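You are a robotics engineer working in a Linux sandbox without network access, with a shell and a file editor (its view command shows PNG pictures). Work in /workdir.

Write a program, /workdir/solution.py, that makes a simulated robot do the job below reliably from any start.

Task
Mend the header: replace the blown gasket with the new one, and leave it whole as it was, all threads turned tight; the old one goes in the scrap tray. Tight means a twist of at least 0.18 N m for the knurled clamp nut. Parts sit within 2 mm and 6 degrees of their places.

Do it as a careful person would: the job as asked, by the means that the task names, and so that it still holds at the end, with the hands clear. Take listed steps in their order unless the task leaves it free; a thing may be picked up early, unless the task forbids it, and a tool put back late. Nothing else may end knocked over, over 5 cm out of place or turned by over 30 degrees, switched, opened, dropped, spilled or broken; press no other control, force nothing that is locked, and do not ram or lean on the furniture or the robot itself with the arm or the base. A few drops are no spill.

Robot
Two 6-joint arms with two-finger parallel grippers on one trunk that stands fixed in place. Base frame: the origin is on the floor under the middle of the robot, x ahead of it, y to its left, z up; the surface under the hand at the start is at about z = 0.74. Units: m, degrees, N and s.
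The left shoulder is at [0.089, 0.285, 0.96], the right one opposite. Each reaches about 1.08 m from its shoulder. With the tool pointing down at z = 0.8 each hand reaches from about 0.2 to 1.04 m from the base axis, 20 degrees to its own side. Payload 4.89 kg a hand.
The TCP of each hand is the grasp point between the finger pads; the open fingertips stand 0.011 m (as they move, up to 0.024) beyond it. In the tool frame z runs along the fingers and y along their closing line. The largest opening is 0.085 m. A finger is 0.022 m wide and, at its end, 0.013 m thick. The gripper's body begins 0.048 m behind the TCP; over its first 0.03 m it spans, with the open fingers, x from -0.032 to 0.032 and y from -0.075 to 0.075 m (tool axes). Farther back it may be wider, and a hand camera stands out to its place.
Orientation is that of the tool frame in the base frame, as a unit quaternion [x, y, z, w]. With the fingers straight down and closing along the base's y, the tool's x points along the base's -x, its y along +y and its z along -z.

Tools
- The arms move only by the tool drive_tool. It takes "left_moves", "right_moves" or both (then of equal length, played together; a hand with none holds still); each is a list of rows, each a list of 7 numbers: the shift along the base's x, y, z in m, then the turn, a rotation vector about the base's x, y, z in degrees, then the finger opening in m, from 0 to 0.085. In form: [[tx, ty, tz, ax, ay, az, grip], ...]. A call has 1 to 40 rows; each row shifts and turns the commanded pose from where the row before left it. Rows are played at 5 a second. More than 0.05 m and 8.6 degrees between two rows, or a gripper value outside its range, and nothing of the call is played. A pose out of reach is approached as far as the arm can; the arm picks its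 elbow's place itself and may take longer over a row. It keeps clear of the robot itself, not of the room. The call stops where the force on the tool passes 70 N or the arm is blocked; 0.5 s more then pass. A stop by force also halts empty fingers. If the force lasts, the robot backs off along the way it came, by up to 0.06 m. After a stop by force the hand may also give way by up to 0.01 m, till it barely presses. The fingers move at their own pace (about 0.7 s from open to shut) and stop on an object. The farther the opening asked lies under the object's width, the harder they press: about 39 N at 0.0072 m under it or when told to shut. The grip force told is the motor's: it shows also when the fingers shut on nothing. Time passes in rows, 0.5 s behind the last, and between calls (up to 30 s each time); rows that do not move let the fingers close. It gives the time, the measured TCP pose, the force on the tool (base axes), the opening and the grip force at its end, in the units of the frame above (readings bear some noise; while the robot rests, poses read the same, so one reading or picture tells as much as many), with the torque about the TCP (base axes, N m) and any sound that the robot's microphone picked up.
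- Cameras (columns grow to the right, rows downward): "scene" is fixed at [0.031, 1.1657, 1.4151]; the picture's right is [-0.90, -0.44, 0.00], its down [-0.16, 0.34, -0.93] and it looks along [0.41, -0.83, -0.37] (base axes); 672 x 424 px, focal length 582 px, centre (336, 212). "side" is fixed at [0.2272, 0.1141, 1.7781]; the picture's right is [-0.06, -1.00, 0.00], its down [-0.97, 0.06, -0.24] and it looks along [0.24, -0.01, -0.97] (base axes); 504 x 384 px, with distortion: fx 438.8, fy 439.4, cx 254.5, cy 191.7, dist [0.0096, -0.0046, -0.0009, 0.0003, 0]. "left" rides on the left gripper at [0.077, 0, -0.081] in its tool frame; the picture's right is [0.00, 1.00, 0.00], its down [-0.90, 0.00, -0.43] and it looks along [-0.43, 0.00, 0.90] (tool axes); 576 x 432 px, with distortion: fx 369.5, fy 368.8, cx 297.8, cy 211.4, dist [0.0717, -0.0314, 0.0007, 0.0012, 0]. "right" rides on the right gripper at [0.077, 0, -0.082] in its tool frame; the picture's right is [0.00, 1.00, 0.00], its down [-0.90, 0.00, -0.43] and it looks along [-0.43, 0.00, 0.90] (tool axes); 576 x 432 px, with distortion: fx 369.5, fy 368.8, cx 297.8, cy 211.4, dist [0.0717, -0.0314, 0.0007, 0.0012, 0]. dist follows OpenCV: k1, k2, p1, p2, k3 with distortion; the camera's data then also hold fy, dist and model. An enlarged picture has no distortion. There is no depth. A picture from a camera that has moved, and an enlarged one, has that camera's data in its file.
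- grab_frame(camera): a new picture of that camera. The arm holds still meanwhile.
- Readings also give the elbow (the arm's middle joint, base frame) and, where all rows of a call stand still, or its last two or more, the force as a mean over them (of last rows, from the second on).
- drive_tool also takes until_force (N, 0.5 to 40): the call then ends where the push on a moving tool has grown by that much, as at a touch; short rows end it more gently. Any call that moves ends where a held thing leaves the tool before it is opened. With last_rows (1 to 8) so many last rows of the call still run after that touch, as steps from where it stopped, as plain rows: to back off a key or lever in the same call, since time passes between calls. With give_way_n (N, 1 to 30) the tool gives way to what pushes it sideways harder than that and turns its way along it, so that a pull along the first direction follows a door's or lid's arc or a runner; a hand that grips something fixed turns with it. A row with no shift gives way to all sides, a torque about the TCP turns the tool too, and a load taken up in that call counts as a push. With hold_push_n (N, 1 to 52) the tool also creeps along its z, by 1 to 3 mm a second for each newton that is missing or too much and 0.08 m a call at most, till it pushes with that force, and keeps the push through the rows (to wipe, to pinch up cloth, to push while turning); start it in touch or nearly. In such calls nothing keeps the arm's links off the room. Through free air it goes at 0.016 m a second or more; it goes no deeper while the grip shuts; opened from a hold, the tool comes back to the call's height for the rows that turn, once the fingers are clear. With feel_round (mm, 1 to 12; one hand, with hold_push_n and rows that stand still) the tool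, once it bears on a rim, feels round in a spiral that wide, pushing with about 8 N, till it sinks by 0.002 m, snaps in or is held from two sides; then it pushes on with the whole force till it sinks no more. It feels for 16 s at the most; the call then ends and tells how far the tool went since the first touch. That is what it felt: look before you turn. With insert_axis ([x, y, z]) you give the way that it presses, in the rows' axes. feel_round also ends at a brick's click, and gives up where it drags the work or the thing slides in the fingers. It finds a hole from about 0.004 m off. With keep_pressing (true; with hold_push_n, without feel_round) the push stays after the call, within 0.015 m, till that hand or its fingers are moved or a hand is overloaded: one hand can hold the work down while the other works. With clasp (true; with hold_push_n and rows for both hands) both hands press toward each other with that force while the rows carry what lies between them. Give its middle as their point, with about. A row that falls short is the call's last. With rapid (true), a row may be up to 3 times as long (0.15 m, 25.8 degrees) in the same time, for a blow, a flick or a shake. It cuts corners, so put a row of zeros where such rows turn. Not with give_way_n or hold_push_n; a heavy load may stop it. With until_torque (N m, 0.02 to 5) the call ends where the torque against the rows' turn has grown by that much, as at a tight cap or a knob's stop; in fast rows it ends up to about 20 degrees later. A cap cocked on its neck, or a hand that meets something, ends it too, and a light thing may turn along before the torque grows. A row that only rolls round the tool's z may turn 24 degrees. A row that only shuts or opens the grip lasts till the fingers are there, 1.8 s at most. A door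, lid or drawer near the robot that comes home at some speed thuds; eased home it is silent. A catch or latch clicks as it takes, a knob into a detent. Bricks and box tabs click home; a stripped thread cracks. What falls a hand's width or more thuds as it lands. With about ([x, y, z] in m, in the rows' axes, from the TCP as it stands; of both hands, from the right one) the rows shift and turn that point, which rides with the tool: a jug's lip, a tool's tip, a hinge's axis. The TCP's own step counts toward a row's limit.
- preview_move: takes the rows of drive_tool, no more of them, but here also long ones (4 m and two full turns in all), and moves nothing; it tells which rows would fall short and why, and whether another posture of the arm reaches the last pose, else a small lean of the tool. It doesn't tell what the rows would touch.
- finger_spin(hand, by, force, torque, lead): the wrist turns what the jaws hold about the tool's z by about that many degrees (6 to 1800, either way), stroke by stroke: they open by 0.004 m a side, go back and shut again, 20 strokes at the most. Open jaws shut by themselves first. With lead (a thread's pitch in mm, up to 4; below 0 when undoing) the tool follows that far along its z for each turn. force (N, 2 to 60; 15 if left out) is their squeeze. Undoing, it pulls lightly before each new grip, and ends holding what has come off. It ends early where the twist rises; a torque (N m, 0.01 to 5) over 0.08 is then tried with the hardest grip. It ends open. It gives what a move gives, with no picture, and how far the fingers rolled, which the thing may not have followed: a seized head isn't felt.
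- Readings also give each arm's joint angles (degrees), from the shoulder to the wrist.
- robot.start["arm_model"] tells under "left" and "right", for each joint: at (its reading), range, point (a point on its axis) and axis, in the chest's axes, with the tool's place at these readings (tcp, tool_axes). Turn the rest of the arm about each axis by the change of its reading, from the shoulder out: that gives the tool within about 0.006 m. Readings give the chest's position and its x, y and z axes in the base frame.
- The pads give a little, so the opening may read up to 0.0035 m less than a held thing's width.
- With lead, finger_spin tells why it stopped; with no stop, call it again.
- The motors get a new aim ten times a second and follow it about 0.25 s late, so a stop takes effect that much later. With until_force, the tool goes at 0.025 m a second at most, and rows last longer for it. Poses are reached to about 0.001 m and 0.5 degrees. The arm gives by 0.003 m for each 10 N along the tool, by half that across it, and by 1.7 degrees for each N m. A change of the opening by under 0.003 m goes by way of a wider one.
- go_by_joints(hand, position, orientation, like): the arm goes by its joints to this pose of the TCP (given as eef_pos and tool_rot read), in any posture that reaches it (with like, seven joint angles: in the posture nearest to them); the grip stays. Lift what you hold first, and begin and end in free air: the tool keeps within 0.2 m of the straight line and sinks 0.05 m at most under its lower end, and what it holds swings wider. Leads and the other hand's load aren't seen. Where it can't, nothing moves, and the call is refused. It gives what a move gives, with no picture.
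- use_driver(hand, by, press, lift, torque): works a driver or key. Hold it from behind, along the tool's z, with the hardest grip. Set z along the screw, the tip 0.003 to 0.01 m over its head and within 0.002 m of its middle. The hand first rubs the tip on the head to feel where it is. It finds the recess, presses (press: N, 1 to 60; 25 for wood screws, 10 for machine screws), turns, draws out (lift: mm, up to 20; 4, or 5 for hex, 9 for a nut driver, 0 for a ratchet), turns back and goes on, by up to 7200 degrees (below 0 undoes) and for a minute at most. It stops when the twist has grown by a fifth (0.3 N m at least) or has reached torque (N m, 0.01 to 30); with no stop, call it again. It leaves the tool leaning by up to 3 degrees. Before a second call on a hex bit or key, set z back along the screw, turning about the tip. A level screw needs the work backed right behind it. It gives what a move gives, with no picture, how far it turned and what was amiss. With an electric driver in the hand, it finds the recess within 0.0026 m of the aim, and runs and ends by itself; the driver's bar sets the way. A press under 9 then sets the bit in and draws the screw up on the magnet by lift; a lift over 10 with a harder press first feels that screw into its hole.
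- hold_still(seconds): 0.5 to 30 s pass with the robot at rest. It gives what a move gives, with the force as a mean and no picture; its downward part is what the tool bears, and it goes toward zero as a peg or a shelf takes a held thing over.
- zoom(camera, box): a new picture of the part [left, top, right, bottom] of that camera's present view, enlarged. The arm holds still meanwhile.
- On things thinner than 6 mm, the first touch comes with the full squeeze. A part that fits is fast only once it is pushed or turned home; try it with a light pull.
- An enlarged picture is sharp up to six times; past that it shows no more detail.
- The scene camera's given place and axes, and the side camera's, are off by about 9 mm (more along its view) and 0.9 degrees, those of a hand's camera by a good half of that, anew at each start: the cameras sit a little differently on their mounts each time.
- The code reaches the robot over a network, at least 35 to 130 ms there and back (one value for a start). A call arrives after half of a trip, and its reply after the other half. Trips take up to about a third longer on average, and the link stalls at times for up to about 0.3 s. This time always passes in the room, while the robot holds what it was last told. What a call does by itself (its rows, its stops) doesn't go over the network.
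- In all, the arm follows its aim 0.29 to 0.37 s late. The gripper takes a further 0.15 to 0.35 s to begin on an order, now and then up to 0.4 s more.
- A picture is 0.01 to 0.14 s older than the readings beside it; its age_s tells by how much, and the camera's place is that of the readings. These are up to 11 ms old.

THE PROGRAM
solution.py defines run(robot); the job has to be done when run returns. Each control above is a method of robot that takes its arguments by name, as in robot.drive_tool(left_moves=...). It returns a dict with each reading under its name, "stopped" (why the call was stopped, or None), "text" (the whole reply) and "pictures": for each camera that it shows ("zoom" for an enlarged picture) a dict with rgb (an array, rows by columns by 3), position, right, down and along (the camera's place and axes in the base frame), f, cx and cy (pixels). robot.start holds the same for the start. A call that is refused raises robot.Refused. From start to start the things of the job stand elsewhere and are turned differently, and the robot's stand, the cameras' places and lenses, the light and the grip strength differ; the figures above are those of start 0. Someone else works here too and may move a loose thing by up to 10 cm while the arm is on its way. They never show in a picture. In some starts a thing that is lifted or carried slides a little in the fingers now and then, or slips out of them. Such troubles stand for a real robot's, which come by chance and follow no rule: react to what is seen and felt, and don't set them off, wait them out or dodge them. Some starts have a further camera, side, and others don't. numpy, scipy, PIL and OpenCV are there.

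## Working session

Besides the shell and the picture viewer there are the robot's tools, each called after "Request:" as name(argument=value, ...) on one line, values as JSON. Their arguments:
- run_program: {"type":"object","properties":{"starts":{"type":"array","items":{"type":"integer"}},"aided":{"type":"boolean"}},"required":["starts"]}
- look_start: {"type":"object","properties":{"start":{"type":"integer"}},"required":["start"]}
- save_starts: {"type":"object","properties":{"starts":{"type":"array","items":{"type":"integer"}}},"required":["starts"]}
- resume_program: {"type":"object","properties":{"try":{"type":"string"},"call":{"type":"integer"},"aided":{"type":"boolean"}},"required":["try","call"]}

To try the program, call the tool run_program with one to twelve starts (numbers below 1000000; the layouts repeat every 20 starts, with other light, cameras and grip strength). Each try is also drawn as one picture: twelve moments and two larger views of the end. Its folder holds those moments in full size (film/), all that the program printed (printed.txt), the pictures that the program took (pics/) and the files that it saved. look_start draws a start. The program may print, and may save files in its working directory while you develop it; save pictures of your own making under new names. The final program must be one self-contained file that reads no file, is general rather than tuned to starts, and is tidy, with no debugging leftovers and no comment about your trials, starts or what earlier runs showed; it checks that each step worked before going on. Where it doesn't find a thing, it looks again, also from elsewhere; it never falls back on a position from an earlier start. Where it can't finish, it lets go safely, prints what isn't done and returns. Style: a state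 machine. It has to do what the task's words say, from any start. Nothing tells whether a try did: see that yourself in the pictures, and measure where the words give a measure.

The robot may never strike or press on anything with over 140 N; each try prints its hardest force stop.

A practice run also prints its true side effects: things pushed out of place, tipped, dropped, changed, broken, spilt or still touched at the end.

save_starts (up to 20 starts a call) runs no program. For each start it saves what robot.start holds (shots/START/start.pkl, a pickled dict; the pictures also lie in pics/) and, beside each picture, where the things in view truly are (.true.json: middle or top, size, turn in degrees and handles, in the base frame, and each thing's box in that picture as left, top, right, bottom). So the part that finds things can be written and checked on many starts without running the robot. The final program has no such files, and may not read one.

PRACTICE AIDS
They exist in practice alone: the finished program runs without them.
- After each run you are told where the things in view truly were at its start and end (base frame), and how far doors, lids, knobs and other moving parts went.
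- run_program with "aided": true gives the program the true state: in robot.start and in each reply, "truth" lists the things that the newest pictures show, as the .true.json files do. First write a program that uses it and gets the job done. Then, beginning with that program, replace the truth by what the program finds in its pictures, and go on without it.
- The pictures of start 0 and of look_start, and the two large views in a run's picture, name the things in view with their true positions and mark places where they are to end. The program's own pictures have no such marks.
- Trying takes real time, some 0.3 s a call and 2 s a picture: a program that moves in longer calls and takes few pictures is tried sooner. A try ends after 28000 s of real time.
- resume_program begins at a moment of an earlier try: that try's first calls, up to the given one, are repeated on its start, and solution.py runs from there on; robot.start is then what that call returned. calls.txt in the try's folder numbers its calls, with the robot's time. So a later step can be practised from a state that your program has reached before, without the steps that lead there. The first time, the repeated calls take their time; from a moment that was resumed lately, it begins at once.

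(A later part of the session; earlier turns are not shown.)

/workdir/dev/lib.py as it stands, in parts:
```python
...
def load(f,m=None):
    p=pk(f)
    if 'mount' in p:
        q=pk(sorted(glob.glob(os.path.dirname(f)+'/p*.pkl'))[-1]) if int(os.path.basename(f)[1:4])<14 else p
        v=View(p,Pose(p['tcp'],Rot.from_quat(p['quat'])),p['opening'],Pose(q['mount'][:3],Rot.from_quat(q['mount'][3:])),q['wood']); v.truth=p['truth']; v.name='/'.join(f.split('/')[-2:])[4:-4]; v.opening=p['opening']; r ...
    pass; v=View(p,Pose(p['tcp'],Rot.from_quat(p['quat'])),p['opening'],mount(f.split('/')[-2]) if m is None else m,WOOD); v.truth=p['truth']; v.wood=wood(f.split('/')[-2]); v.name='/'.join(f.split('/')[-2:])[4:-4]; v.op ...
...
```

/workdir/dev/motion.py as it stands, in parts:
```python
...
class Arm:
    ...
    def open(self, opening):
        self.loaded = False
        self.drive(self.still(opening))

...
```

```bash
cd /workdir/dev; sed -n 301,600p job.py; cat hook.py drops.py
```

```text
            return self.survey_bench
        self.count_try("the header cannot be measured", 3)
        return self.find_header

    def survey_bench(self):
        """Finds the new gasket and the tray, and keeps room for the parts that come off."""
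        def seated(name, kind, x=0):
            place = self.header * Pose([x * MM, 0, kind.seat])
            return Part(name, kind, place, place)

        nuts = [seated(name, NUT, x) for name, x in zip(("first nut", "second nut"), STUDS[::-1])]
        yoke, casting, self.old = seated("yoke", YOKE), seated("casting", CASTING), seated("old gasket", OLD_GASKET)
        new, self.tray = Part("new gasket", NEW_GASKET, self.old.place), Part("scrap tray", TRAY)
        self.parts = [*nuts, yoke, casting, self.old, new, self.tray]
        self.steps = ([(part, "the bench") for part in (*nuts, yoke, casting)] + [(self.old, "the tray")]
                      + [(part, "the header") for part in (new, casting, yoke, *nuts, nuts[0])])
        for part in (new, self.tray):
            self.search(part, *self.views[:3])
        self.bench = Bench(self.header.p, self.views, self.standing())
        for part in (casting, yoke, *nuts):
            part.spot = self.make_room(part, self.header, [self.header * Pose(UP * part.kind.hold, DOWN)]) * self.header
        return self.begin_step

    # ---- states: taking one part to its goal

    def begin_step(self):
        if not self.steps:
            return self.finish
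        (self.part, self.goal), self.tries, self.bad_grips = self.steps[0], 0, []
        return self.find

    def end_step(self):
        self.part.spot = self.part.pose if self.goal == "the bench" else None
        self.steps.pop(0)
        return self.begin_step

    def find(self):
        """Looks at the part from right above it, and decides what it needs."""
        part, expected = self.part, self.part.pose
        self.count_try(f"the {part.name} does not get to {self.goal}")
        self.arm.grip = part.kind.wide
        self.travel(self.best_grip())
        self.search(part, self.look())
        if part.pose.apart(expected) > 0.015 or self.arm.pose.p[2] > self.level + 2 * TRAVEL:
            return self.find
        if part.kind is NUT and part.on_studs():
            return self.unscrew if self.goal == "the bench" else self.screw_down
        return self.end_step if self.arrived() else self.grasp

    def arrived(self):
        part = self.part
        if self.goal == "the header":
            return part.on_studs() and part.gap() < 0.002 and part.pose.tilt < 4
        if self.goal == "the tray":
            return (np.abs((self.tray.pose.inv() * part.pose).apply(part.shape.points)) < [0.07, 0.05, 0.022]).all()
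        return part.pose.p[2] < self.level + 0.003 and part.pose.tilt < 8

    def grasp(self):
        part, hand = self.part, self.best_grip()
        if np.linalg.norm((hand.p - self.arm.aim.p)[:2]) > 0.01 or hand.angle(self.arm.aim) > 8:
            self.travel(hand)
        self.bad_grips.append(hand)
        if not self.come_down(hand, 0.04):
            return self.find
        self.arm.settle(hand.p, level=True)
        seen = self.confirm(self.look(), part, part.pose, (3, 3, 1, 1, 1, 3))
        if not seen or seen.pose.apart(part.pose) > 0.005:
            return self.find
        if not part.on_studs():
            self.arm.settle(hand.p + seen.pose.p - part.pose.p, level=True)
        part.pose = seen.pose
        if not self.take_hold():
            return self.find
        self.bad_grips.pop()
        return self.lift

    def lift(self):
        part, start = self.part, self.arm.aim
        if part.kind is CASTING and part.on_studs() and self.old.on_studs():
            self.shed_gasket()
        if not self.slide_to(self.aloft(start).p[2]):
            self.arm.feel(start.p[2], 8)
            self.let_go()
            return self.find
        self.arm.drive(self.arm.still())
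        self.see_hold()
        if part.fallen():
            return self.turn_up
        return {"the header": self.put_on, "the bench": self.lay_down, "the tray": self.scrap}[self.goal]

    def shed_gasket(self):
        """The old gasket may cling to the casting; rubbing its holes along the studs strips it off."""
        start, across, grip = self.arm.aim, self.header.R.apply([0, 0.004, 0]), self.arm.grip
        seat = self.header.apply(ring(lozenge(17, 8), 31, 1)[:, :3])
        for rub in ([*across, 0, 0, 0], [*-across, 0, 0, 0], [0, 0, 0, 0, 0, 4], [0, 0, 0, 0, 0, -4]) * 4:
            self.slide_to(start.p[2] + 0.046)
            self.arm.drive(self.arm.still())
            view, casting = self.look(), self.arm.pose * self.held
            bare = seat[view.behind([(BASE, self.header), (CASTING.shape, casting), (OLD_GASKET.shape, casting.raised(-0.003))]).shows(seat)]
            if len(bare) < 3 or view.colour("rust", bare).mean() > view.colour("steel", bare).mean():
                return
            self.slide_to(start.p[2] + 0.008)
            self.arm.drive([[*rub, grip]] + [[0, 0, 0.004, 0, 0, 0, grip]] * 5 + [[*np.negative(rub), grip]])
        raise Trouble("the old gasket does not come off the casting")

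    def turn_up(self):
        """Sets a fallen part down a quarter turn nearer upright or, held the wrong way for that, where the right grip has room."""
        part, lean = self.part, lean_for(self.arm.aim.R.inv().apply(UP))
        needed = lean_for(self.held.R.apply(part.rising()))
        turning = needed > lean and abs(lean - TURN_FROM) < 2
        hand = Pose(R=hand_rotation(0, min(needed, TURN_TO) if turning else lean))
        points = np.vstack([(hand * self.held).apply(part.shape.points), hand.apply(finger_points(self.arm.read("opening")))])
        hand.p = self.header.p - [*points[:, :2].mean(0), points[:, 2].min()]
        hands = [hand] if turning else [hand, next(self.fallen_grips(hand * self.held))[1]]
        hand = self.make_room(part, hand * self.held, hands, range(0, 360, 15)) * hand
        self.travel(upright(hand))
        self.travel(hand)
        self.set_down(hand)
        self.let_go()
        return self.find

    def lay_down(self):
        part = self.part
        self.count_try(f"the {part.name} cannot be laid down")
        lying = Pose(self.header.p, turn("z", part.pose.yaw))
        spot = self.make_room(part, lying, [lying * self.held.inv()]) * lying
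        if self.lay_at(spot):
            return self.find
        self.bench.blocked.append((FINGER_ROOM, spot))
        return self.lay_down

    def scrap(self):
        self.count_try(f"the {self.part.name} does not go into the tray")
        expected = self.tray.pose
        self.travel(self.hand_for(expected))
        self.search(self.tray, self.look())
        floor = Pose([*self.tray.pose.p[:2], self.level + TRAY_FLOOR], turn("z", self.tray.pose.yaw))
        return self.find if self.tray.pose.apart(expected) < 0.015 and self.lay_at(floor) else self.scrap

    def lay_at(self, goal):
        """Lays the held part down and lets go of it; false if something is in the way."""
        part = self.part
        self.travel(self.hand_for(goal))
        self.see_hold()
        hand = self.hand_for(goal)
        hand = hand.raised(max(0, goal.p[2] - hand.apply(finger_points(self.arm.read("opening")))[:, 2].min()))
        if not self.set_down(hand) and not (self.see_hold() and part.shape.bottom(part.pose) < goal.p[2] + 0.003):
            return False
        self.let_go()
        part.pose = part.pose.raised(goal.p[2] - part.pose.p[2])
        return True

    def put_on(self):
        """Threads the held part over the studs and takes it down to its place; failing that, has it gripped afresh."""
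        part, tips = self.part, self.level + STUD_TOP
        for aside in ((0, 0), (0, 0), (1, 0), (-1, 0), (0, 1), (0, -1)):
            over = Pose([*part.place.p[:2] + np.multiply(aside, MM), tips + 0.005], part.place.R)
            if self.thread_on(over):
                break
        else:
            return self.lay_down
        seated = self.arm.aim.p[2] - part.gap()
        for force in (4,) if part.kind is NUT else (6, 6, 6):
            self.arm.feel(seated - 0.002, force, 0.003)
            if self.arm.pose.p[2] < seated + 0.002:
                break
        self.let_go()
        if part.kind is not NUT:
            part.pose = min(part.alike(part.place), key=part.pose.angle)
        return self.find

    def thread_on(self, over):
        """Brings the held part to this pose over the studs and lowers it; true if they have entered its holes."""
        if self.part.pose.apart(over) > 0.02:
            self.travel(self.hand_for(over))
        for _ in range(3):
            before = self.held
            self.see_hold()
            hand = self.hand_for(over)
            if hand.apart(self.arm.pose) < 0.001 and before.apart(self.held) < 0.001:
                break
            self.arm.go(hand, 0.01)
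            self.arm.settle(hand.p)
        for force in (6, 6, 8):
            if not self.arm.feel(hand.p[2] - 0.011, force):
                break
        if self.see_hold() and self.part.pose.p[2] < over.p[2] - 0.0085 and self.part.pose.tilt < 8:
            return True
        self.arm.go(hand.raised(0.005), 0.005)
        return False

    def over_nut(self, sense):
        """Brings the open hand round a nut on its stud, the wrist wound back for a stroke in this sense."""
        part = self.part
        hand = upright(Pose([*part.place.p[:2], part.pose.p[2] + NUT.hold + 0.001], self.arm.aim.R))
        self.travel(hand)
        self.arm.drive(self.arm.roll(-sense * self.arm.wrist_room(-sense)))
        if not self.come_down(Pose(hand.p, self.arm.aim.R), 0.02):
            return False
        self.arm.settle(hand.p)
        return True

    def regrip(self, degrees):
        """Rows that let go of the nut, turn back and grip it again."""
        return self.arm.still(NUT.wide) + self.arm.roll(degrees, grip=NUT.wide) + self.arm.still(NUT.tight)

    def unscrew(self):
        """Turns the nut up its stud stroke by stroke, till a light pull lifts it."""
        part, arm = self.part, self.arm
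        if not self.over_nut(1) or not arm.shut(NUT.tight):
            arm.open(NUT.wide)
            return self.find
        stroke, risen = arm.wrist_room(1), part.gap()
        while risen < STUD_TOP - NUT.seat - 0.004:
            arm.drive(arm.roll(stroke, PITCH))
            risen += PITCH * stroke / 360
            z = arm.aim.p[2]
            if risen > 0.006 and arm.holding:
                if not arm.feel(z + 0.004, 5, 0.001):
                    part.pose = part.place.raised(risen + 0.004)
                    return self.lift if self.take_hold() else self.find
                arm.go(arm.aim.raised(z - arm.aim.p[2]))
            arm.drive(self.regrip(-stroke))
        arm.open(NUT.wide)
        return self.find

    def screw_down(self):
        """Runs the nut down its stud and, once it is seen to sit on the yoke, turns it tight."""
        part, arm = self.part, self.arm
        if not self.over_nut(-1):
            return self.find
        stroke, left = arm.wrist_room(-1), part.gap()
        if left > 0.0008 and arm.shut(NUT.tight):
            arm.go(arm.aim.raised(-0.001))
            while not arm.drive(arm.roll(-stroke, PITCH, pace=23.5 if left > 0.0015 else 14), until_torque=0.15):
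                left -= PITCH * stroke / 360
                if left < -0.002:
                    break
                arm.drive(self.regrip(stroke))
            arm.open(NUT.wide)
            arm.drive(arm.roll(max(0, arm.wrist_room(1) - 150)) + arm.still())
        seen = self.confirm(self.look(), part, part.place.raised(max(0, left)), (0.3, 0.3, 4, 0.3, 0.3, 0))
        part.pose = seen.pose if seen else part.pose
        if not seen or part.gap() > 0.0015:
            return self.find
        arm.settle(part.place.p + UP * (NUT.hold + 0.001))
        part.pose = part.place
        return self.end_step if arm.tighten(TIGHT) else self.find

    def recover(self):
        """The part has left the fingers: it is looked for where it fell."""
        self.let_go()
        self.arm.drive(self.arm.still())
        self.search(self.part, self.look())
        return self.find

    def finish(self):
        """Takes the hand away and checks the whole."""
        self.arm.open(NUT.wide)
        self.rise()
        view = self.look_at(self.header.p + UP * 0.06, 0.17, lean=-15)
        pose, support = fit([view], HEADER, self.header, (2, 2, 2, 0, 0, 2))
        whole = support > 0.5 and pose.apart(self.header) < 0.002 and view.painted(HEADER, pose) > 0.5
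        print("The header is mended." if whole else "All steps are done, but the header does not look as it did.")
        return None

    def give_up(self, trouble):
        """Sets down what the hand holds, takes the hand away and tells what is left."""
        self.arm.loaded = False
        with suppress(Trouble, self.robot.Refused):
            if self.held:
                self.arm.feel(self.level + 0.02, 5, 0.004)
                self.let_go()
            elif self.bench:
                self.arm.open(max(self.arm.grip, NUT.wide))
                self.rise()
        left = ", ".join(f"{part.name} to {goal}" for part, goal in dict.fromkeys(self.steps)) or "the whole job"
        print(f"Stopped: {trouble}. Not done: {left}.")


def run(robot):
    Job(robot).run()


# ================= development hooks (not part of the final program)
import json as _json, pickle as _pickle, traceback as _tb
_NAMES={'new gasket':'new gasket','old gasket':'blown gasket','casting':'header casting','yoke':'clamp yoke','first nut':'knurled clamp nut','second nut':'knurled clamp nut','scrap tray':'scrap tray'}
_HALF={'new gasket':(0,0,1),'old gasket':(0,0,1),'casting':(0,29,16.5),'yoke':(0,0,17),'first nut':(0,0,8),'second nut':(0,0,8),'scrap tray':(0,0,4)}
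class _Proxy:
    def __init__(s,robot): s._r=robot; s.start=robot.start; s.Refused=robot.Refused; s.log=[]; s.n=0; s.t=0; s.job=None; s.truth={}; s.state=''; s.trace=open('trace.txt','w'); s.calls=0
    def say(s,*a): print('%.0f'%s.t,'#%d'%s.calls,*a,file=s.trace,flush=True)
    def __getattr__(s,name):
        f=getattr(s._r,name)
        def g(**k):
            r=f(**k); s.t=r.get('t',s.t); j=s.job; s.calls+=1
            for nm in set(_NAMES.values()):
                c=[t for t in r.get('truth') or [] if t['name']==nm]
                if c: s.truth[nm]=c
            if name=='grab_frame':
                s.n+=1; p=dict(r['pictures'][k['camera']]); h=j.arm.pose
                p.update(tcp=h.p,quat=h.R.as_quat(),truth=r.get('truth'),opening=j.arm.read('opening'),mount=[*j.mount.p,*j.mount.R.as_quat()],wood=j.wood)
                p['rgb']=cv2.imencode('.png',p['rgb'])[1]
                tag='p%03d_%s_%s'%(s.n,s.state.replace('_',''),j.part.name.replace(' ','') if j.part else ''); _pickle.dump(p,open(tag+'.pkl','wb')); s.say('  pic',tag)
            elif 'left_eef_pos' in r:
                s.log.append(dict(t=s.t,n=s.calls,call=name,state=s.state,pos=r['left_eef_pos'],quat=r['left_tool_rot'],F=r['left_wrist_force'],T=r['left_ft_torque'],op=r['left_opening'],gf=r['left_grasp_force'],stopped=r['stopped'],sound=r.get('sound'),truth=[(t['name'],t.get('centre') or t.get('top'),t['yaw'],t.get('tilt')) for t in r.get('truth') or [] if t['name'] in _NAMES.values()]))
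                if r['stopped']: s.say('  stop',r['left_eef_pos'],r['left_wrist_force'],r['left_ft_torque'],r['stopped'].split('): ')[-1][:60])
                if r.get('sound'): s.say('  SOUND',r['sound']); print('SOUND',s.t,r['sound'])
            return r
        return g
    def err(s,part):
        if not part or not part.pose: return ''
        out='at %s yaw %.1f tilt %.1f'%(np.round(part.pose.p*1e3,1),part.pose.yaw,part.pose.tilt)
        mid=part.pose.apply(np.array(_HALF[part.name])*MM); T=[(np.array(t.get('centre') or t['top']),t) for t in s.truth.get(_NAMES[part.name],[])]
        if T:
            c,raw=min(T,key=lambda t:np.linalg.norm(t[0]-mid)); per=part.shape.period
            out+=' err %s %.1f tilt %s'%(np.round((mid-c)*1e3,1),(part.pose.yaw-raw['yaw']+per/2)%per-per/2,raw.get('tilt'))
        return out
def run(robot):
    np.set_printoptions(suppress=True)
    R=_Proxy(robot); job=R.job=Job(R); seq=[]
    rng=np.random.default_rng(int(abs(sum(robot.start['left_eef_pos']))*1e4)+int(robot.start['pictures']['left']['rgb'].sum()%1000)); asked=set()
    def drop(name):
        key=(job.part.name,name)
        if key in asked: return
        asked.add(key)
        if rng.random()>DROP.get(key,DROP.get(name,0)): return
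        A=job.arm; part=job.part; gasket=part.kind.handle is None
        at=(part.spot.p if part.spot and name!='turn_up' else A.aim.p if part.name!='old gasket' else (job.header.p+job.tray.pose.p)/2)+np.r_[rng.normal(size=2)*(0.02 if gasket else 0.01),0]
        job.travel(Pose(at,A.aim.R)); base=Pose([*at[:2],job.level+rng.uniform(0.1,0.13)],A.aim.R)
        for _ in range(30):
            a=rng.uniform(0,6.28); t=rng.uniform(10,30) if gasket else rng.uniform(25,50)
            h=Pose(base.p,Rot.from_rotvec([t*np.cos(a),t*np.sin(a),0],degrees=True)*base.R)
            if A.reaches(h) and job.bench.room(h.apply(hand_points(0.05)),job.standing(part))>0.02: break
        else: h=base
        A.go(h,0.02); R.say('  DROP',part.name); seq.append('drop'); A.open(0.075); A.drive(A.still()*3); job.held=job.held; A.go(base.raised(0.02)); raise Slipped
    def wrap(name):
        f=getattr(job,name)
        def g(*a,**k):
            R.state=name; R.say(name.upper(),job.part.name if job.part else '',job.goal,R.err(job.part)); seq.append(name)
            if name in ('lay_down','scrap','put_on','turn_up'): drop(name)
            return f(*a,**k)
        setattr(job,name,g)
    for name in STATES: wrap(name)
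    def note(name):
        f=getattr(job,name)
        def g(*a,**k):
            r=f(*a,**k)
            if name=='see_hold': R.say('  hold',r,np.round(job.held.p*1e3,1),R.err(job.part))
            elif name=='thread_on': R.say('  thread_on',r)
            else: R.say('  '+name,getattr(a[0] if a else None,'name',''),R.err(a[0]) if a else '')
            seq.append(name); return r
        setattr(job,name,g)
    for name in ('see_hold','search','shed_gasket','thread_on'): note(name)
    _fit=fit
    def spy(views,shape,start,freedom,*a,**k):
        r=_fit(views,shape,start,freedom,*a,**k)
        if (not a or a[0] is FINE) and r[1]>0.45: R.say('    fit %.2f paint %.2f'%(r[1],views[0].painted(shape,r[0])),np.round(r[0].p*1e3,1),'tilt %.0f'%r[0].tilt)
        return r
    globals()['fit']=spy
    try: job.run()
    except Exception: print(_tb.format_exc()[-900:])
    finally:
        _json.dump(R.log,open('log.json','w')); print('t %.0f'%R.t,{k:seq.count(k) for k in ('find','drop','recover','turn_up')})
STATES=('find_header','measure_header','survey_bench','find','grasp','lift','lay_down','scrap','turn_up','put_on','unscrew','screw_down','recover','finish')
DROP={}
DROP={'lay_down':0.7,'scrap':0.5,('new gasket','put_on'):0.7,'turn_up':0.25}
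```

```bash
cd /workdir/runs; for s in 18 27; do echo == $s; grep -v -E "  fit|  pic" 023_start$s/trace.txt | tail -30; tail -5 023_start$s/calls.txt; done
```

```text
== 18
7 #3 MEASURE_HEADER  None 
36 #23 SURVEY_BENCH  None 
36 #23   search new gasket at [440.5  24.2 758. ] yaw -100.7 tilt 0.7 err [0.5 0.2 0. ] 0.3 tilt 0
36 #23   search scrap tray at [318.    2.6 739.8] yaw -82.2 tilt 0.3 err [ 2.   1.6 -0.2] 0.8 tilt None
36 #23 FIND first nut the bench at [427.2 140.  814.4] yaw -89.9 tilt 0.0 err [ 0.2 -0.  -0.6] 0.1 tilt 0
68 #25   search first nut at [427.6 139.8 814.1] yaw -90.0 tilt 0.2 err [ 0.6 -0.1 -0.9] -0.0 tilt 0
68 #25 UNSCREW first nut the bench at [427.6 139.8 814.1] yaw -90.0 tilt 0.2 err [ 0.6 -0.1 -0.9] -0.0 tilt 0
132 #45   stop [0.4266, 0.1402, 0.8521] [-0.8, 0.5, 0.0] [-0.03, 0.04, 0.03] the force on the tool changed by as much as was asked; the c
145 #50 LIFT first nut the bench at [427.2 140.  826.2] yaw -89.9 tilt 0.0 err [ 0.2  1.  -0.8] 0.1 tilt 0
147 #51   stop [0.426, 0.1397, 0.8827] [-0.1, 0.4, 0.4] [-0.03, -0.04, 0.0] the held thing left the tool; the commanded pose is now the 
147 #51 RECOVER first nut the bench at [427.2 140.  826.2] yaw -89.9 tilt 0.0 err [ 0.2 -0.   4.2] 0.1 tilt 0
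150 #55   search first nut at [428.5 139.4 824. ] yaw -89.9 tilt 0.2 err [ 1.4 -0.6  2. ] 0.1 tilt 0
150 #55 FIND first nut the bench at [428.5 139.4 824. ] yaw -89.9 tilt 0.2 err [ 1.4 -0.6  2. ] 0.1 tilt 0
159 #57   search first nut at [426.7 139.2 822.6] yaw -89.9 tilt 0.1 err [-0.3 -0.8  0.6] 0.1 tilt 0
159 #57 UNSCREW first nut the bench at [426.7 139.2 822.6] yaw -89.9 tilt 0.1 err [-0.3 -0.8  0.6] 0.1 tilt 0
174 #66 LIFT first nut the bench at [427.2 140.  827.7] yaw -89.9 tilt 0.0 err [ 0.2 -0.   1.7] 0.1 tilt 0
177 #69   hold True [ 0.  -0.3 31.9] at [427.2 140.  858.8] yaw -89.9 tilt 0.2 err [ 0.2  0.  -1.2] 0.1 tilt 0
177 #69 LAY_DOWN first nut the bench at [427.2 140.  858.8] yaw -89.9 tilt 0.2 err [ 0.2  0.  -1.2] 0.1 tilt 0
183 #71   hold True [ 0.  -0.3 32. ] at [317.5 104.9 857. ] yaw -135.0 tilt 0.6 err [ 0.5 -0.  -1. ] 0.0 tilt 0
191 #74   stop [0.3176, 0.1058, 0.7712] [0.7, 0.2, 0.5] [-0.05, 0.0, 0.03] the force on the tool changed by as much as was asked; the c
194 #76 FIND first nut the bench at [318.1 106.  739.4] yaw -135.0 tilt 0.2 err [ 1.  -0.  -0.6] 0.0 tilt 0
197 #78   search first nut at [317.7 106.  739.4] yaw -135.0 tilt 0.2 err [ 0.6 -0.  -0.6] -0.0 tilt 0
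197 #78 FIND second nut the bench at [427.1 210.  814.4] yaw -89.9 tilt 0.0 err [ 0.1 -0.  -0.6] 0.1 tilt 0
201 #80   search second nut at [427.4 210.1 814. ] yaw -89.8 tilt 0.2 err [ 0.4  0.1 -1. ] 0.2 tilt 0
201 #80 UNSCREW second nut the bench at [427.4 210.1 814. ] yaw -89.8 tilt 0.2 err [ 0.4  0.1 -1. ] 0.2 tilt 0
263 #98   stop [0.4274, 0.2097, 0.8514] [-1.5, 0.4, 0.5] [0.0, -0.01, -0.01] the force on the tool changed by as much as was asked; the c
276 #103 LIFT second nut the bench at [427.1 210.  826.2] yaw -89.9 tilt 0.0 err [ 0.1 -0.   0.2] 0.1 tilt 0
279 #106   hold True [-0.1 -0.3 28.9] at [427.4 209.8 860.7] yaw -89.9 tilt 0.5 err [ 0.4 -0.1 -1.3] 0.1 tilt 0
279 #106 LAY_DOWN second nut the bench at [427.4 209.8 860.7] yaw -89.9 tilt 0.5 err [ 0.4 -0.1 -1.3] 0.1 tilt 0
283 #108   stop [0.428, 0.1396, 0.854] [-4.3, 2.1, -0.7] [0.06, 0.06, -0.01] the force on the tool changed by as much as was asked; the c
106 279.1 s grab_frame
107 280.6 s drive_tool
108 283.4 s drive_tool
109 284.7 s drive_tool
110 286.0 s drive_tool
== 27
34 #23 SURVEY_BENCH  None 
34 #23   search new gasket at [ 535.1 -179.   759.2] yaw -98.5 tilt 1.1 err [-0.9  0.   1.2] -0.5 tilt 0
34 #23   search scrap tray at [ 393.9 -166.   740.9] yaw -72.1 tilt 0.2 err [0.9 2.  0.9] -0.1 tilt None
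34 #23 FIND first nut the bench at [526.9 -10.1 815.5] yaw -90.0 tilt 0.0 err [-0.1 -0.1  0.5] -0.0 tilt 0
65 #25   search first nut at [526.7 -12.4 820.5] yaw -89.9 tilt 0.1 err [-0.3 -2.4  5.5] 0.1 tilt 0
65 #25 UNSCREW first nut the bench at [526.7 -12.4 820.5] yaw -89.9 tilt 0.1 err [-0.3 -2.4  5.5] 0.1 tilt 0
86 #35   stop [0.5268, -0.0101, 0.8504] [0.2, 0.5, -0.2] [0.07, 0.01, -0.04] the force on the tool changed by as much as was asked; the c
98 #39   stop [0.5269, -0.0098, 0.851] [-1.5, 0.4, -1.7] [0.01, 0.04, -0.02] the force on the tool changed by as much as was asked; the c
109 #43   stop [0.527, -0.01, 0.8523] [0.5, 0.0, -1.8] [0.01, 0.03, 0.01] the force on the tool changed by as much as was asked; the c
121 #47   stop [0.5267, -0.0098, 0.8524] [-1.3, 0.0, -0.3] [-0.01, 0.02, 0.06] the force on the tool changed by as much as was asked; the c
136 #51   stop [0.5269, -0.0099, 0.8561] [0.3, 1.0, -0.6] [0.03, -0.02, 0.01] the force on the tool changed by as much as was asked; the c
148 #55   stop [0.527, -0.0101, 0.8554] [-1.9, 0.1, -0.5] [0.02, 0.03, -0.03] the force on the tool changed by as much as was asked; the c
157 #58 FIND first nut the bench at [526.7 -12.4 820.5] yaw -89.9 tilt 0.1 err [-0.3 -2.4 -1.5] 0.1 tilt 0
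164 #61   search first nut at [527.6 -10.4 821. ] yaw -89.8 tilt 0.1 err [ 0.6 -0.4 -1. ] 0.2 tilt 0
164 #61 UNSCREW first nut the bench at [527.6 -10.4 821. ] yaw -89.8 tilt 0.1 err [ 0.6 -0.4 -1. ] 0.2 tilt 0
179 #69 LIFT first nut the bench at [526.9 -10.1 826.2] yaw -90.0 tilt 0.0 err [-0.1 -0.1 -0.8] -0.0 tilt 0
182 #72   hold True [ 0.6  0.1 26.4] at [527.2 -10.4 863.3] yaw -90.0 tilt 0.4 err [ 0.1 -0.3  1.3] -0.0 tilt 0
182 #72 LAY_DOWN first nut the bench at [527.2 -10.4 863.3] yaw -90.0 tilt 0.4 err [ 0.1 -0.3  1.3] -0.0 tilt 0
188 #74   hold True [ 0.3  0.1 26.6] at [426.5 -45.7 863.6] yaw -105.0 tilt 0.3 err [ 0.5 -0.7  0.6] 0.0 tilt 0
195 #77   stop [0.4267, -0.0446, 0.7675] [-0.5, 0.2, 0.8] [0.03, 0.0, 0.0] the force on the tool changed by as much as was asked; the c
199 #79 FIND first nut the bench at [426.8 -45.  740.5] yaw -104.9 tilt 0.2 err [-0.2  0.   0.5] 0.1 tilt 0
202 #81   search first nut at [426.4 -44.9 740.5] yaw -104.9 tilt 0.0 err [-0.6  0.1  0.5] 0.1 tilt 0
202 #81 FIND second nut the bench at [526.9  59.9 815.5] yaw -90.0 tilt 0.0 err [-0.1 -0.1  0.5] -0.0 tilt 0
206 #83   search second nut at [526.8  59.8 815.4] yaw -89.9 tilt 0.1 err [-0.2 -0.2  0.4] 0.1 tilt 0
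206 #83 UNSCREW second nut the bench at [526.8  59.8 815.4] yaw -89.9 tilt 0.1 err [-0.2 -0.2  0.4] 0.1 tilt 0
267 #100   stop [0.5268, 0.0603, 0.8537] [-0.5, 0.5, -0.8] [-0.01, -0.01, -0.03] the force on the tool changed by as much as was asked; the c
280 #105 LIFT second nut the bench at [526.9  59.9 827.5] yaw -90.0 tilt 0.0 err [-0.1 -0.1  0.5] -0.0 tilt 0
283 #108   hold True [ 0.9  0.2 28.6] at [527.6  59.6 862.5] yaw -90.0 tilt 0.5 err [ 0.5 -0.3  1.5] 0.0 tilt 0
283 #108 LAY_DOWN second nut the bench at [527.6  59.6 862.5] yaw -90.0 tilt 0.5 err [ 0.5 -0.3  1.5] 0.0 tilt 0
292 #110   stop [0.5298, -0.0608, 0.7764] [0.6, -0.1, 0.1] [0.01, 0.01, 0.01] the force on the tool changed by as much as was asked; the c
108 283.3 s grab_frame
109 285.2 s drive_tool
110 292.0 s drive_tool
111 293.6 s drive_tool
112 295.7 s drive_tool
```

```bash
cd /workdir/runs; for s in 18 27; do python3 - <<EOF
import json
L=json.load(open('023_start$s/log.json'))
for e in L[-7:]: print(e['n'],e['t'],e['state'],e['pos'],e['quat'],e['stopped'])
EOF
cat 023_start$s/printed.txt | tail -5; done; ls 023_start18 | head -20
```

```text
103 276.1 unscrew [0.4279, 0.2104, 0.8547] [0.977, -0.214, -0.001, 0.001] None
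104 278.1 lift [0.4273, 0.2096, 0.8897] [0.977, -0.214, -0.001, 0.001] None
105 279.0 lift [0.4274, 0.2096, 0.8896] [0.977, -0.214, 0.0, 0.001] None
107 280.6 lay_down [0.4285, 0.1389, 0.8884] [0.976, -0.218, 0.001, 0.002] None
108 283.4 lay_down [0.428, 0.1396, 0.854] [0.976, -0.218, 0.0, 0.002] stopped in row 11 (left hand): the force on the tool changed by as much as was asked; the commanded pose now lies on the row's line, as far along as the tool got
109 284.7 lay_down [0.4285, 0.1394, 0.8561] [0.976, -0.218, 0.001, 0.002] None
110 286.0 lay_down [0.4289, 0.1391, 0.891] [0.976, -0.218, 0.0, 0.002] None
Stopped: a move was stopped (fell short). Not done: second nut to the bench, yoke to the bench, casting to the bench, old gasket to the tray, new gasket to the header, casting to the header, yoke to the header, first nut to the header, second nut to the header.
t 286 {'find': 4, 'drop': 0, 'recover': 1, 'turn_up': 0}
105 280.1 unscrew [0.5269, 0.0601, 0.8567] [0.947, -0.322, 0.002, -0.001] None
106 282.3 lift [0.5268, 0.0603, 0.8912] [0.947, -0.322, 0.002, -0.001] None
107 283.2 lift [0.5268, 0.0603, 0.8911] [0.947, -0.322, 0.002, -0.001] None
109 285.2 lay_down [0.5291, -0.0611, 0.8912] [0.944, -0.331, 0.001, 0.001] None
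110 292.0 lay_down [0.5298, -0.0608, 0.7764] [0.944, -0.331, 0.001, 0.001] stopped in row 31 (left hand): the force on the tool changed by as much as was asked; the commanded pose now lies on the row's line, as far along as the tool got
111 293.6 lay_down [0.5297, -0.0607, 0.7764] [0.944, -0.331, 0.001, 0.001] None
112 295.7 lay_down [0.5304, -0.0607, 0.8903] [0.944, -0.331, 0.001, 0.001] None
Stopped: a move was stopped (fell short). Not done: second nut to the bench, yoke to the bench, casting to the bench, old gasket to the tray, new gasket to the header, casting to the header, yoke to the header, first nut to the header, second nut to the header.
t 296 {'find': 4, 'drop': 0, 'recover': 0, 'turn_up': 0}
calls.txt
film
film.png
log.json
p001_findheader_.pkl
p002_measureheader_.pkl
p003_measureheader_.pkl
p004_measureheader_.pkl
p005_measureheader_.pkl
p006_measureheader_.pkl
p007_measureheader_.pkl
p008_measureheader_.pkl
p009_measureheader_.pkl
p010_measureheader_.pkl
p011_measureheader_.pkl
p012_find_firstnut.pkl
p013_recover_firstnut.pkl
p014_find_firstnut.pkl
p015_lift_firstnut.pkl
p016_laydown_firstnut.pkl
```

```bash
cd /workdir/runs; sed -n 1,200p 023_start27/trace.txt | grep -n -A12 "FIND first nut" | head -40; cat ../dev/lib.py ../dev/mk.py ../dev/t5.py
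```

```text
40:34 #23 FIND first nut the bench at [526.9 -10.1 815.5] yaw -90.0 tilt 0.0 err [-0.1 -0.1  0.5] -0.0 tilt 0
41-65 #25   pic p012_find_firstnut
42-65 #25     fit 0.63 paint 1.00 [527.  -10.2 815.8] tilt 0
43-65 #25     fit 0.63 paint 1.00 [527.  -10.2 815.8] tilt 0
44-65 #25     fit 0.64 paint 1.00 [526.7 -12.4 820.5] tilt 0
45-65 #25   search first nut at [526.7 -12.4 820.5] yaw -89.9 tilt 0.1 err [-0.3 -2.4  5.5] 0.1 tilt 0
46-65 #25 UNSCREW first nut the bench at [526.7 -12.4 820.5] yaw -89.9 tilt 0.1 err [-0.3 -2.4  5.5] 0.1 tilt 0
47-86 #35   stop [0.5268, -0.0101, 0.8504] [0.2, 0.5, -0.2] [0.07, 0.01, -0.04] the force on the tool changed by as much as was asked; the c
48-98 #39   stop [0.5269, -0.0098, 0.851] [-1.5, 0.4, -1.7] [0.01, 0.04, -0.02] the force on the tool changed by as much as was asked; the c
49-109 #43   stop [0.527, -0.01, 0.8523] [0.5, 0.0, -1.8] [0.01, 0.03, 0.01] the force on the tool changed by as much as was asked; the c
50-121 #47   stop [0.5267, -0.0098, 0.8524] [-1.3, 0.0, -0.3] [-0.01, 0.02, 0.06] the force on the tool changed by as much as was asked; the c
51-136 #51   stop [0.5269, -0.0099, 0.8561] [0.3, 1.0, -0.6] [0.03, -0.02, 0.01] the force on the tool changed by as much as was asked; the c
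52-148 #55   stop [0.527, -0.0101, 0.8554] [-1.9, 0.1, -0.5] [0.02, 0.03, -0.03] the force on the tool changed by as much as was asked; the c
53:157 #58 FIND first nut the bench at [526.7 -12.4 820.5] yaw -89.9 tilt 0.1 err [-0.3 -2.4 -1.5] 0.1 tilt 0
54-164 #61   pic p013_find_firstnut
55-164 #61     fit 0.89 paint 1.00 [527.6 -10.4 821. ] tilt 0
56-164 #61   search first nut at [527.6 -10.4 821. ] yaw -89.8 tilt 0.1 err [ 0.6 -0.4 -1. ] 0.2 tilt 0
57-164 #61 UNSCREW first nut the bench at [527.6 -10.4 821. ] yaw -89.8 tilt 0.1 err [ 0.6 -0.4 -1. ] 0.2 tilt 0
58-179 #69 LIFT first nut the bench at [526.9 -10.1 826.2] yaw -90.0 tilt 0.0 err [-0.1 -0.1 -0.8] -0.0 tilt 0
59-182 #72   pic p014_lift_firstnut
60-182 #72     fit 0.88 paint 0.89 [527.  -10.2 863. ] tilt 0
61-182 #72     fit 0.88 paint 0.88 [527.2 -10.4 863.3] tilt 0
62-182 #72   hold True [ 0.6  0.1 26.4] at [527.2 -10.4 863.3] yaw -90.0 tilt 0.4 err [ 0.1 -0.3  1.3] -0.0 tilt 0
63-182 #72 LAY_DOWN first nut the bench at [527.2 -10.4 863.3] yaw -90.0 tilt 0.4 err [ 0.1 -0.3  1.3] -0.0 tilt 0
64-188 #74   pic p015_laydown_firstnut
65-188 #74     fit 0.87 paint 0.80 [426.5 -45.7 863.6] tilt 0
--
69:199 #79 FIND first nut the bench at [426.8 -45.  740.5] yaw -104.9 tilt 0.2 err [-0.2  0.   0.5] 0.1 tilt 0
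70-202 #81   pic p016_find_firstnut
71-202 #81     fit 0.84 paint 1.00 [426.4 -44.8 740.4] tilt 0
72-202 #81     fit 0.82 paint 1.00 [426.4 -44.9 740.5] tilt 0
73-202 #81   search first nut at [426.4 -44.9 740.5] yaw -104.9 tilt 0.0 err [-0.6  0.1  0.5] 0.1 tilt 0
74-202 #81 FIND second nut the bench at [526.9  59.9 815.5] yaw -90.0 tilt 0.0 err [-0.1 -0.1  0.5] -0.0 tilt 0
75-206 #83   pic p017_find_secondnut
76-206 #83     fit 0.85 paint 0.99 [526.8  59.8 815.4] tilt 0
77-206 #83   search second nut at [526.8  59.8 815.4] yaw -89.9 tilt 0.1 err [-0.2 -0.2  0.4] 0.1 tilt 0
78-206 #83 UNSCREW second nut the bench at [526.8  59.8 815.4] yaw -89.9 tilt 0.1 err [-0.2 -0.2  0.4] 0.1 tilt 0
79-267 #100   stop [0.5268, 0.0603, 0.8537] [-0.5, 0.5, -0.8] [-0.01, -0.01, -0.03] the force on the tool changed by as much as was asked; the c
80-280 #105 LIFT second nut the bench at [526.9  59.9 827.5] yaw -90.0 tilt 0.0 err [-0.1 -0.1  0.5] -0.0 tilt 0
81-283 #108   pic p018_lift_secondnut
import sys,glob,pickle,os,json,time
exec(''.join(open(f'/workdir/dev/{n}.py').read() for n in ('geo','shapes','see','motion','bench','job')))
SHAPES={'new gasket':NEW_GASKET.shape,'old gasket':OLD_GASKET.shape,'casting':CASTING.shape,'yoke':YOKE.shape,'nut':NUT.shape,'tray':TRAY.shape}
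np.set_printoptions(suppress=True,linewidth=200,precision=2)
def files(run,tag): return sorted(glob.glob(f'/workdir/runs/{run}/p*_{tag}.pkl'))
def pk(f):
    p=pickle.load(open(f,'rb'))
    if p['rgb'].ndim<3: p['rgb']=cv2.imdecode(p['rgb'],1)
    return p
def mount(run):
    f=f'/workdir/runs/{run}/mount2.json'
    if not os.path.exists(f):
        V=[load(x,Pose()) for x in files(run,'[sv]?')]; m=V[0].hand.inv()*camera_pose(pk(files(run,'s0')[0]))
        for v in V: v.set_mount(m)
        m,n=calibrate(V,m); json.dump([*m.p,*m.R.as_quat()],open(f,'w'))
    m=json.load(open(f)); return Pose(m[:3],Rot.from_quat(m[3:]))
def load(f,m=None):
    p=pk(f)
    if 'mount' in p:
        q=pk(sorted(glob.glob(os.path.dirname(f)+'/p*.pkl'))[-1]) if int(os.path.basename(f)[1:4])<14 else p
        v=View(p,Pose(p['tcp'],Rot.from_quat(p['quat'])),p['opening'],Pose(q['mount'][:3],Rot.from_quat(q['mount'][3:])),q['wood']); v.truth=p['truth']; v.name='/'.join(f.split('/')[-2:])[4:-4]; v.opening=p['opening']; return v
    pass; v=View(p,Pose(p['tcp'],Rot.from_quat(p['quat'])),p['opening'],mount(f.split('/')[-2]) if m is None else m,WOOD); v.truth=p['truth']; v.wood=wood(f.split('/')[-2]); v.name='/'.join(f.split('/')[-2:])[4:-4]; v.opening=p['opening']; return v
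NAMES={'new gasket':'new gasket','old gasket':'blown gasket','casting':'header casting','yoke':'clamp yoke','nut':'knurled clamp nut','tray':'scrap tray'}
HALF={'new gasket':(0,0,1),'old gasket':(0,0,1),'casting':(0,29,16.5),'yoke':(0,0,17),'nut':(0,0,8),'tray':(0,0,4)}
def truth(v,k):
    return [Pose(t.get('centre') or t['top'],turn('z',t['yaw']))*Pose(-np.array(HALF[k])*MM) for t in v.truth or [] if t['name']==NAMES[k]]
def draw(v,items,sc=2,box=None):
    im=cv2.resize(v.rgb,None,fx=sc,fy=sc,interpolation=cv2.INTER_CUBIC)
    for sh,pose in items:
        e=sh.edges_from(pose.inv().apply(v.eye))[0]; e=e[v.shows(pose.apply(e))]
        for u in (v.project(pose.apply(e[:,:3]))+.5)*sc-.5: cv2.circle(im,tuple(np.round(u).astype(int).tolist()),1,(0,255,255) if sh.paint else (255,0,255),-1)
    if box: im=np.ascontiguousarray(im[int(box[1]*sc):int(box[3]*sc),int(box[0]*sc):int(box[2]*sc)])
    cv2.putText(im,v.name,(4,14),0,0.5,(255,255,0),1); return im
def sheet(ims,cols,out='/workdir/pics/m.png'):
    ims=list(ims)
    while len(ims)%cols: ims.append(ims[0]*0)
    cv2.imwrite(out,np.vstack([np.hstack(ims[j:j+cols]) for j in range(0,len(ims),cols)])[:,:,::-1])
def diff(a,b,period=360):
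    return np.r_[(a.p-b.p)*1e3,(a.yaw-b.yaw+period/2)%period-period/2,a.tilt]

import functools
@functools.cache
def wood(run):
    p=pk(files(run,'v0')[0]); t=View(p,Pose(),0.08,Pose(),WOOD).tint.reshape(-1,2); return np.median(t[np.linalg.norm(t-WOOD,axis=1)<0.15],0)

KEY={'firstnut':0,'secondnut':1,'yoke':2,'casting':3,'oldgasket':4,'newgasket':5}
TN=['nut','nut','yoke','casting','old gasket','new gasket','tray']
class FakeArm: pass
def mock(run):
    F=sorted(glob.glob(f'/workdir/runs/{run}/p*.pkl')); V=[load(f) for f in F if 'measureheader' in f][-10:]
    j=Job.__new__(Job); j.held=j.part=j.bench=j.rest=None; j.bad_grips=[]
    y=truth(V[3],'yoke')[0]; j.header=Pose([*y.p[:2],0.74],y.R); j.header=fit(V[3:],HEADER,j.header,(5,5,5,0,0,5)).pose
    def seated(name,kind,x=0): pl=j.header*Pose([x*MM,0,kind.seat]); return Part(name,kind,pl,pl)
    j.parts=[seated('first nut',NUT,35),seated('second nut',NUT,-35),seated('yoke',YOKE),seated('casting',CASTING),seated('old gasket',OLD_GASKET),seated('new gasket',NEW_GASKET),Part('scrap tray',TRAY)]
    j.parts[5].pose=None; j.views=V; j.files=F; j.old,j.tray=j.parts[4],j.parts[6]
    return j
def sync(j,v,cur=None):
    for i,(p,n) in enumerate(zip(j.parts,TN)):
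        T=truth(v,n)
        if n=='nut':
            if i==cur or cur not in (0,1):
                T=[t for t in T if t.apart(j.parts[1-i].pose)>0.01] if i==cur else [t for t in T if t.apart(p.pose)<0.01]
                if T: p.pose=min(T,key=p.pose.apart)
        elif T: p.pose=T[0]
import sys,glob,pickle,cv2,numpy as np
# usage: mk.py cols scale run/tag ... ; tag may carry :l,t,r,b
def get(spec):
    spec,*box=spec.split(':'); d,tag=spec.split('/'); k=0
    if '#' in tag: tag,k=tag.split('#'); k=int(k)
    f=sorted(glob.glob(f'/workdir/runs/{d}/*_{tag}.pkl') or glob.glob(f'/workdir/runs/{d}/{tag}*.pkl'))[k]
    im=pickle.load(open(f,'rb'))['rgb']
    if im.ndim<3: im=cv2.imdecode(im,1)
    im=np.ascontiguousarray(im[:,:,::-1])
    if box: l,t,r,b=map(int,box[0].split(',')); im=cv2.resize(im[t:b,l:r],(576,432),interpolation=cv2.INTER_CUBIC)
    return cv2.resize(im,(576,432)),d.split('_')[1]+' '+f.split('/')[-1][:-4]
cols,sc=int(sys.argv[1]),float(sys.argv[2]); ims=[]
for s in sys.argv[3:]:
    im,n=get(s); im=cv2.resize(im,None,fx=sc,fy=sc,interpolation=cv2.INTER_AREA); cv2.putText(im,n,(4,14),0,0.5,(0,255,255),1); ims.append(im)
while len(ims)%cols: ims.append(ims[0]*0)
cv2.imwrite('/workdir/pics/m.png',np.vstack([np.hstack(ims[j:j+cols]) for j in range(0,len(ims),cols)]))
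from lib import *
import collections
R=collections.defaultdict(list)
for run in sys.argv[1:]:
    j=mock(run); t0=time.time()
    for i in (5,6):
        j.search(j.parts[i],*j.views[:3]); T=[t for v in j.views for t in truth(v,TN[i])][0]; R['survey',TN[i]].append([1,1,*diff(j.parts[i].pose,T,180)])
    j.bench=Bench(j.header.p,j.views,j.standing()); t1=time.time()
    for f in j.files:
        _,st,nm=os.path.basename(f)[:-4].split('_')
        if nm not in KEY or st=='finish': continue
        v=load(f); i=KEY[nm]; sync(j,v,i); p=j.parts[i]; T=p.pose
        if not truth(v,TN[i]): continue
        g=T.nudged(np.random.default_rng(len(f)).normal(size=6)*[1,1,1,0,0,1],Rot.identity())
        if st in ('find','grasp','screwdown'):
            s=j.confirm(v,p,g); key=st+(' studs' if p.on_studs() else ' bench')
        else:
            s=track(v,p.shape,g,(6,1,6,2,6,4),v.hand.R); key='hand'
        if not s or s.support<0.5: print('miss',v.name); continue
        R[key,TN[i]].append([s.support,v.behind(j.standing(p)).painted(p.shape,s.pose),*diff(s.pose,T,p.shape.period)])
    print(run,'%.1f %.1f'%(t1-t0,time.time()-t1))
for k in sorted(R):
    a=np.array(R[k]); print('%-28s'%str(k),len(a),'sup',np.percentile(a[:,0],[0,50]),'paint %.2f'%a[:,1].min(),'mean',a[:,2:].mean(0),'max',np.abs(a[:,2:]).max(0))
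```

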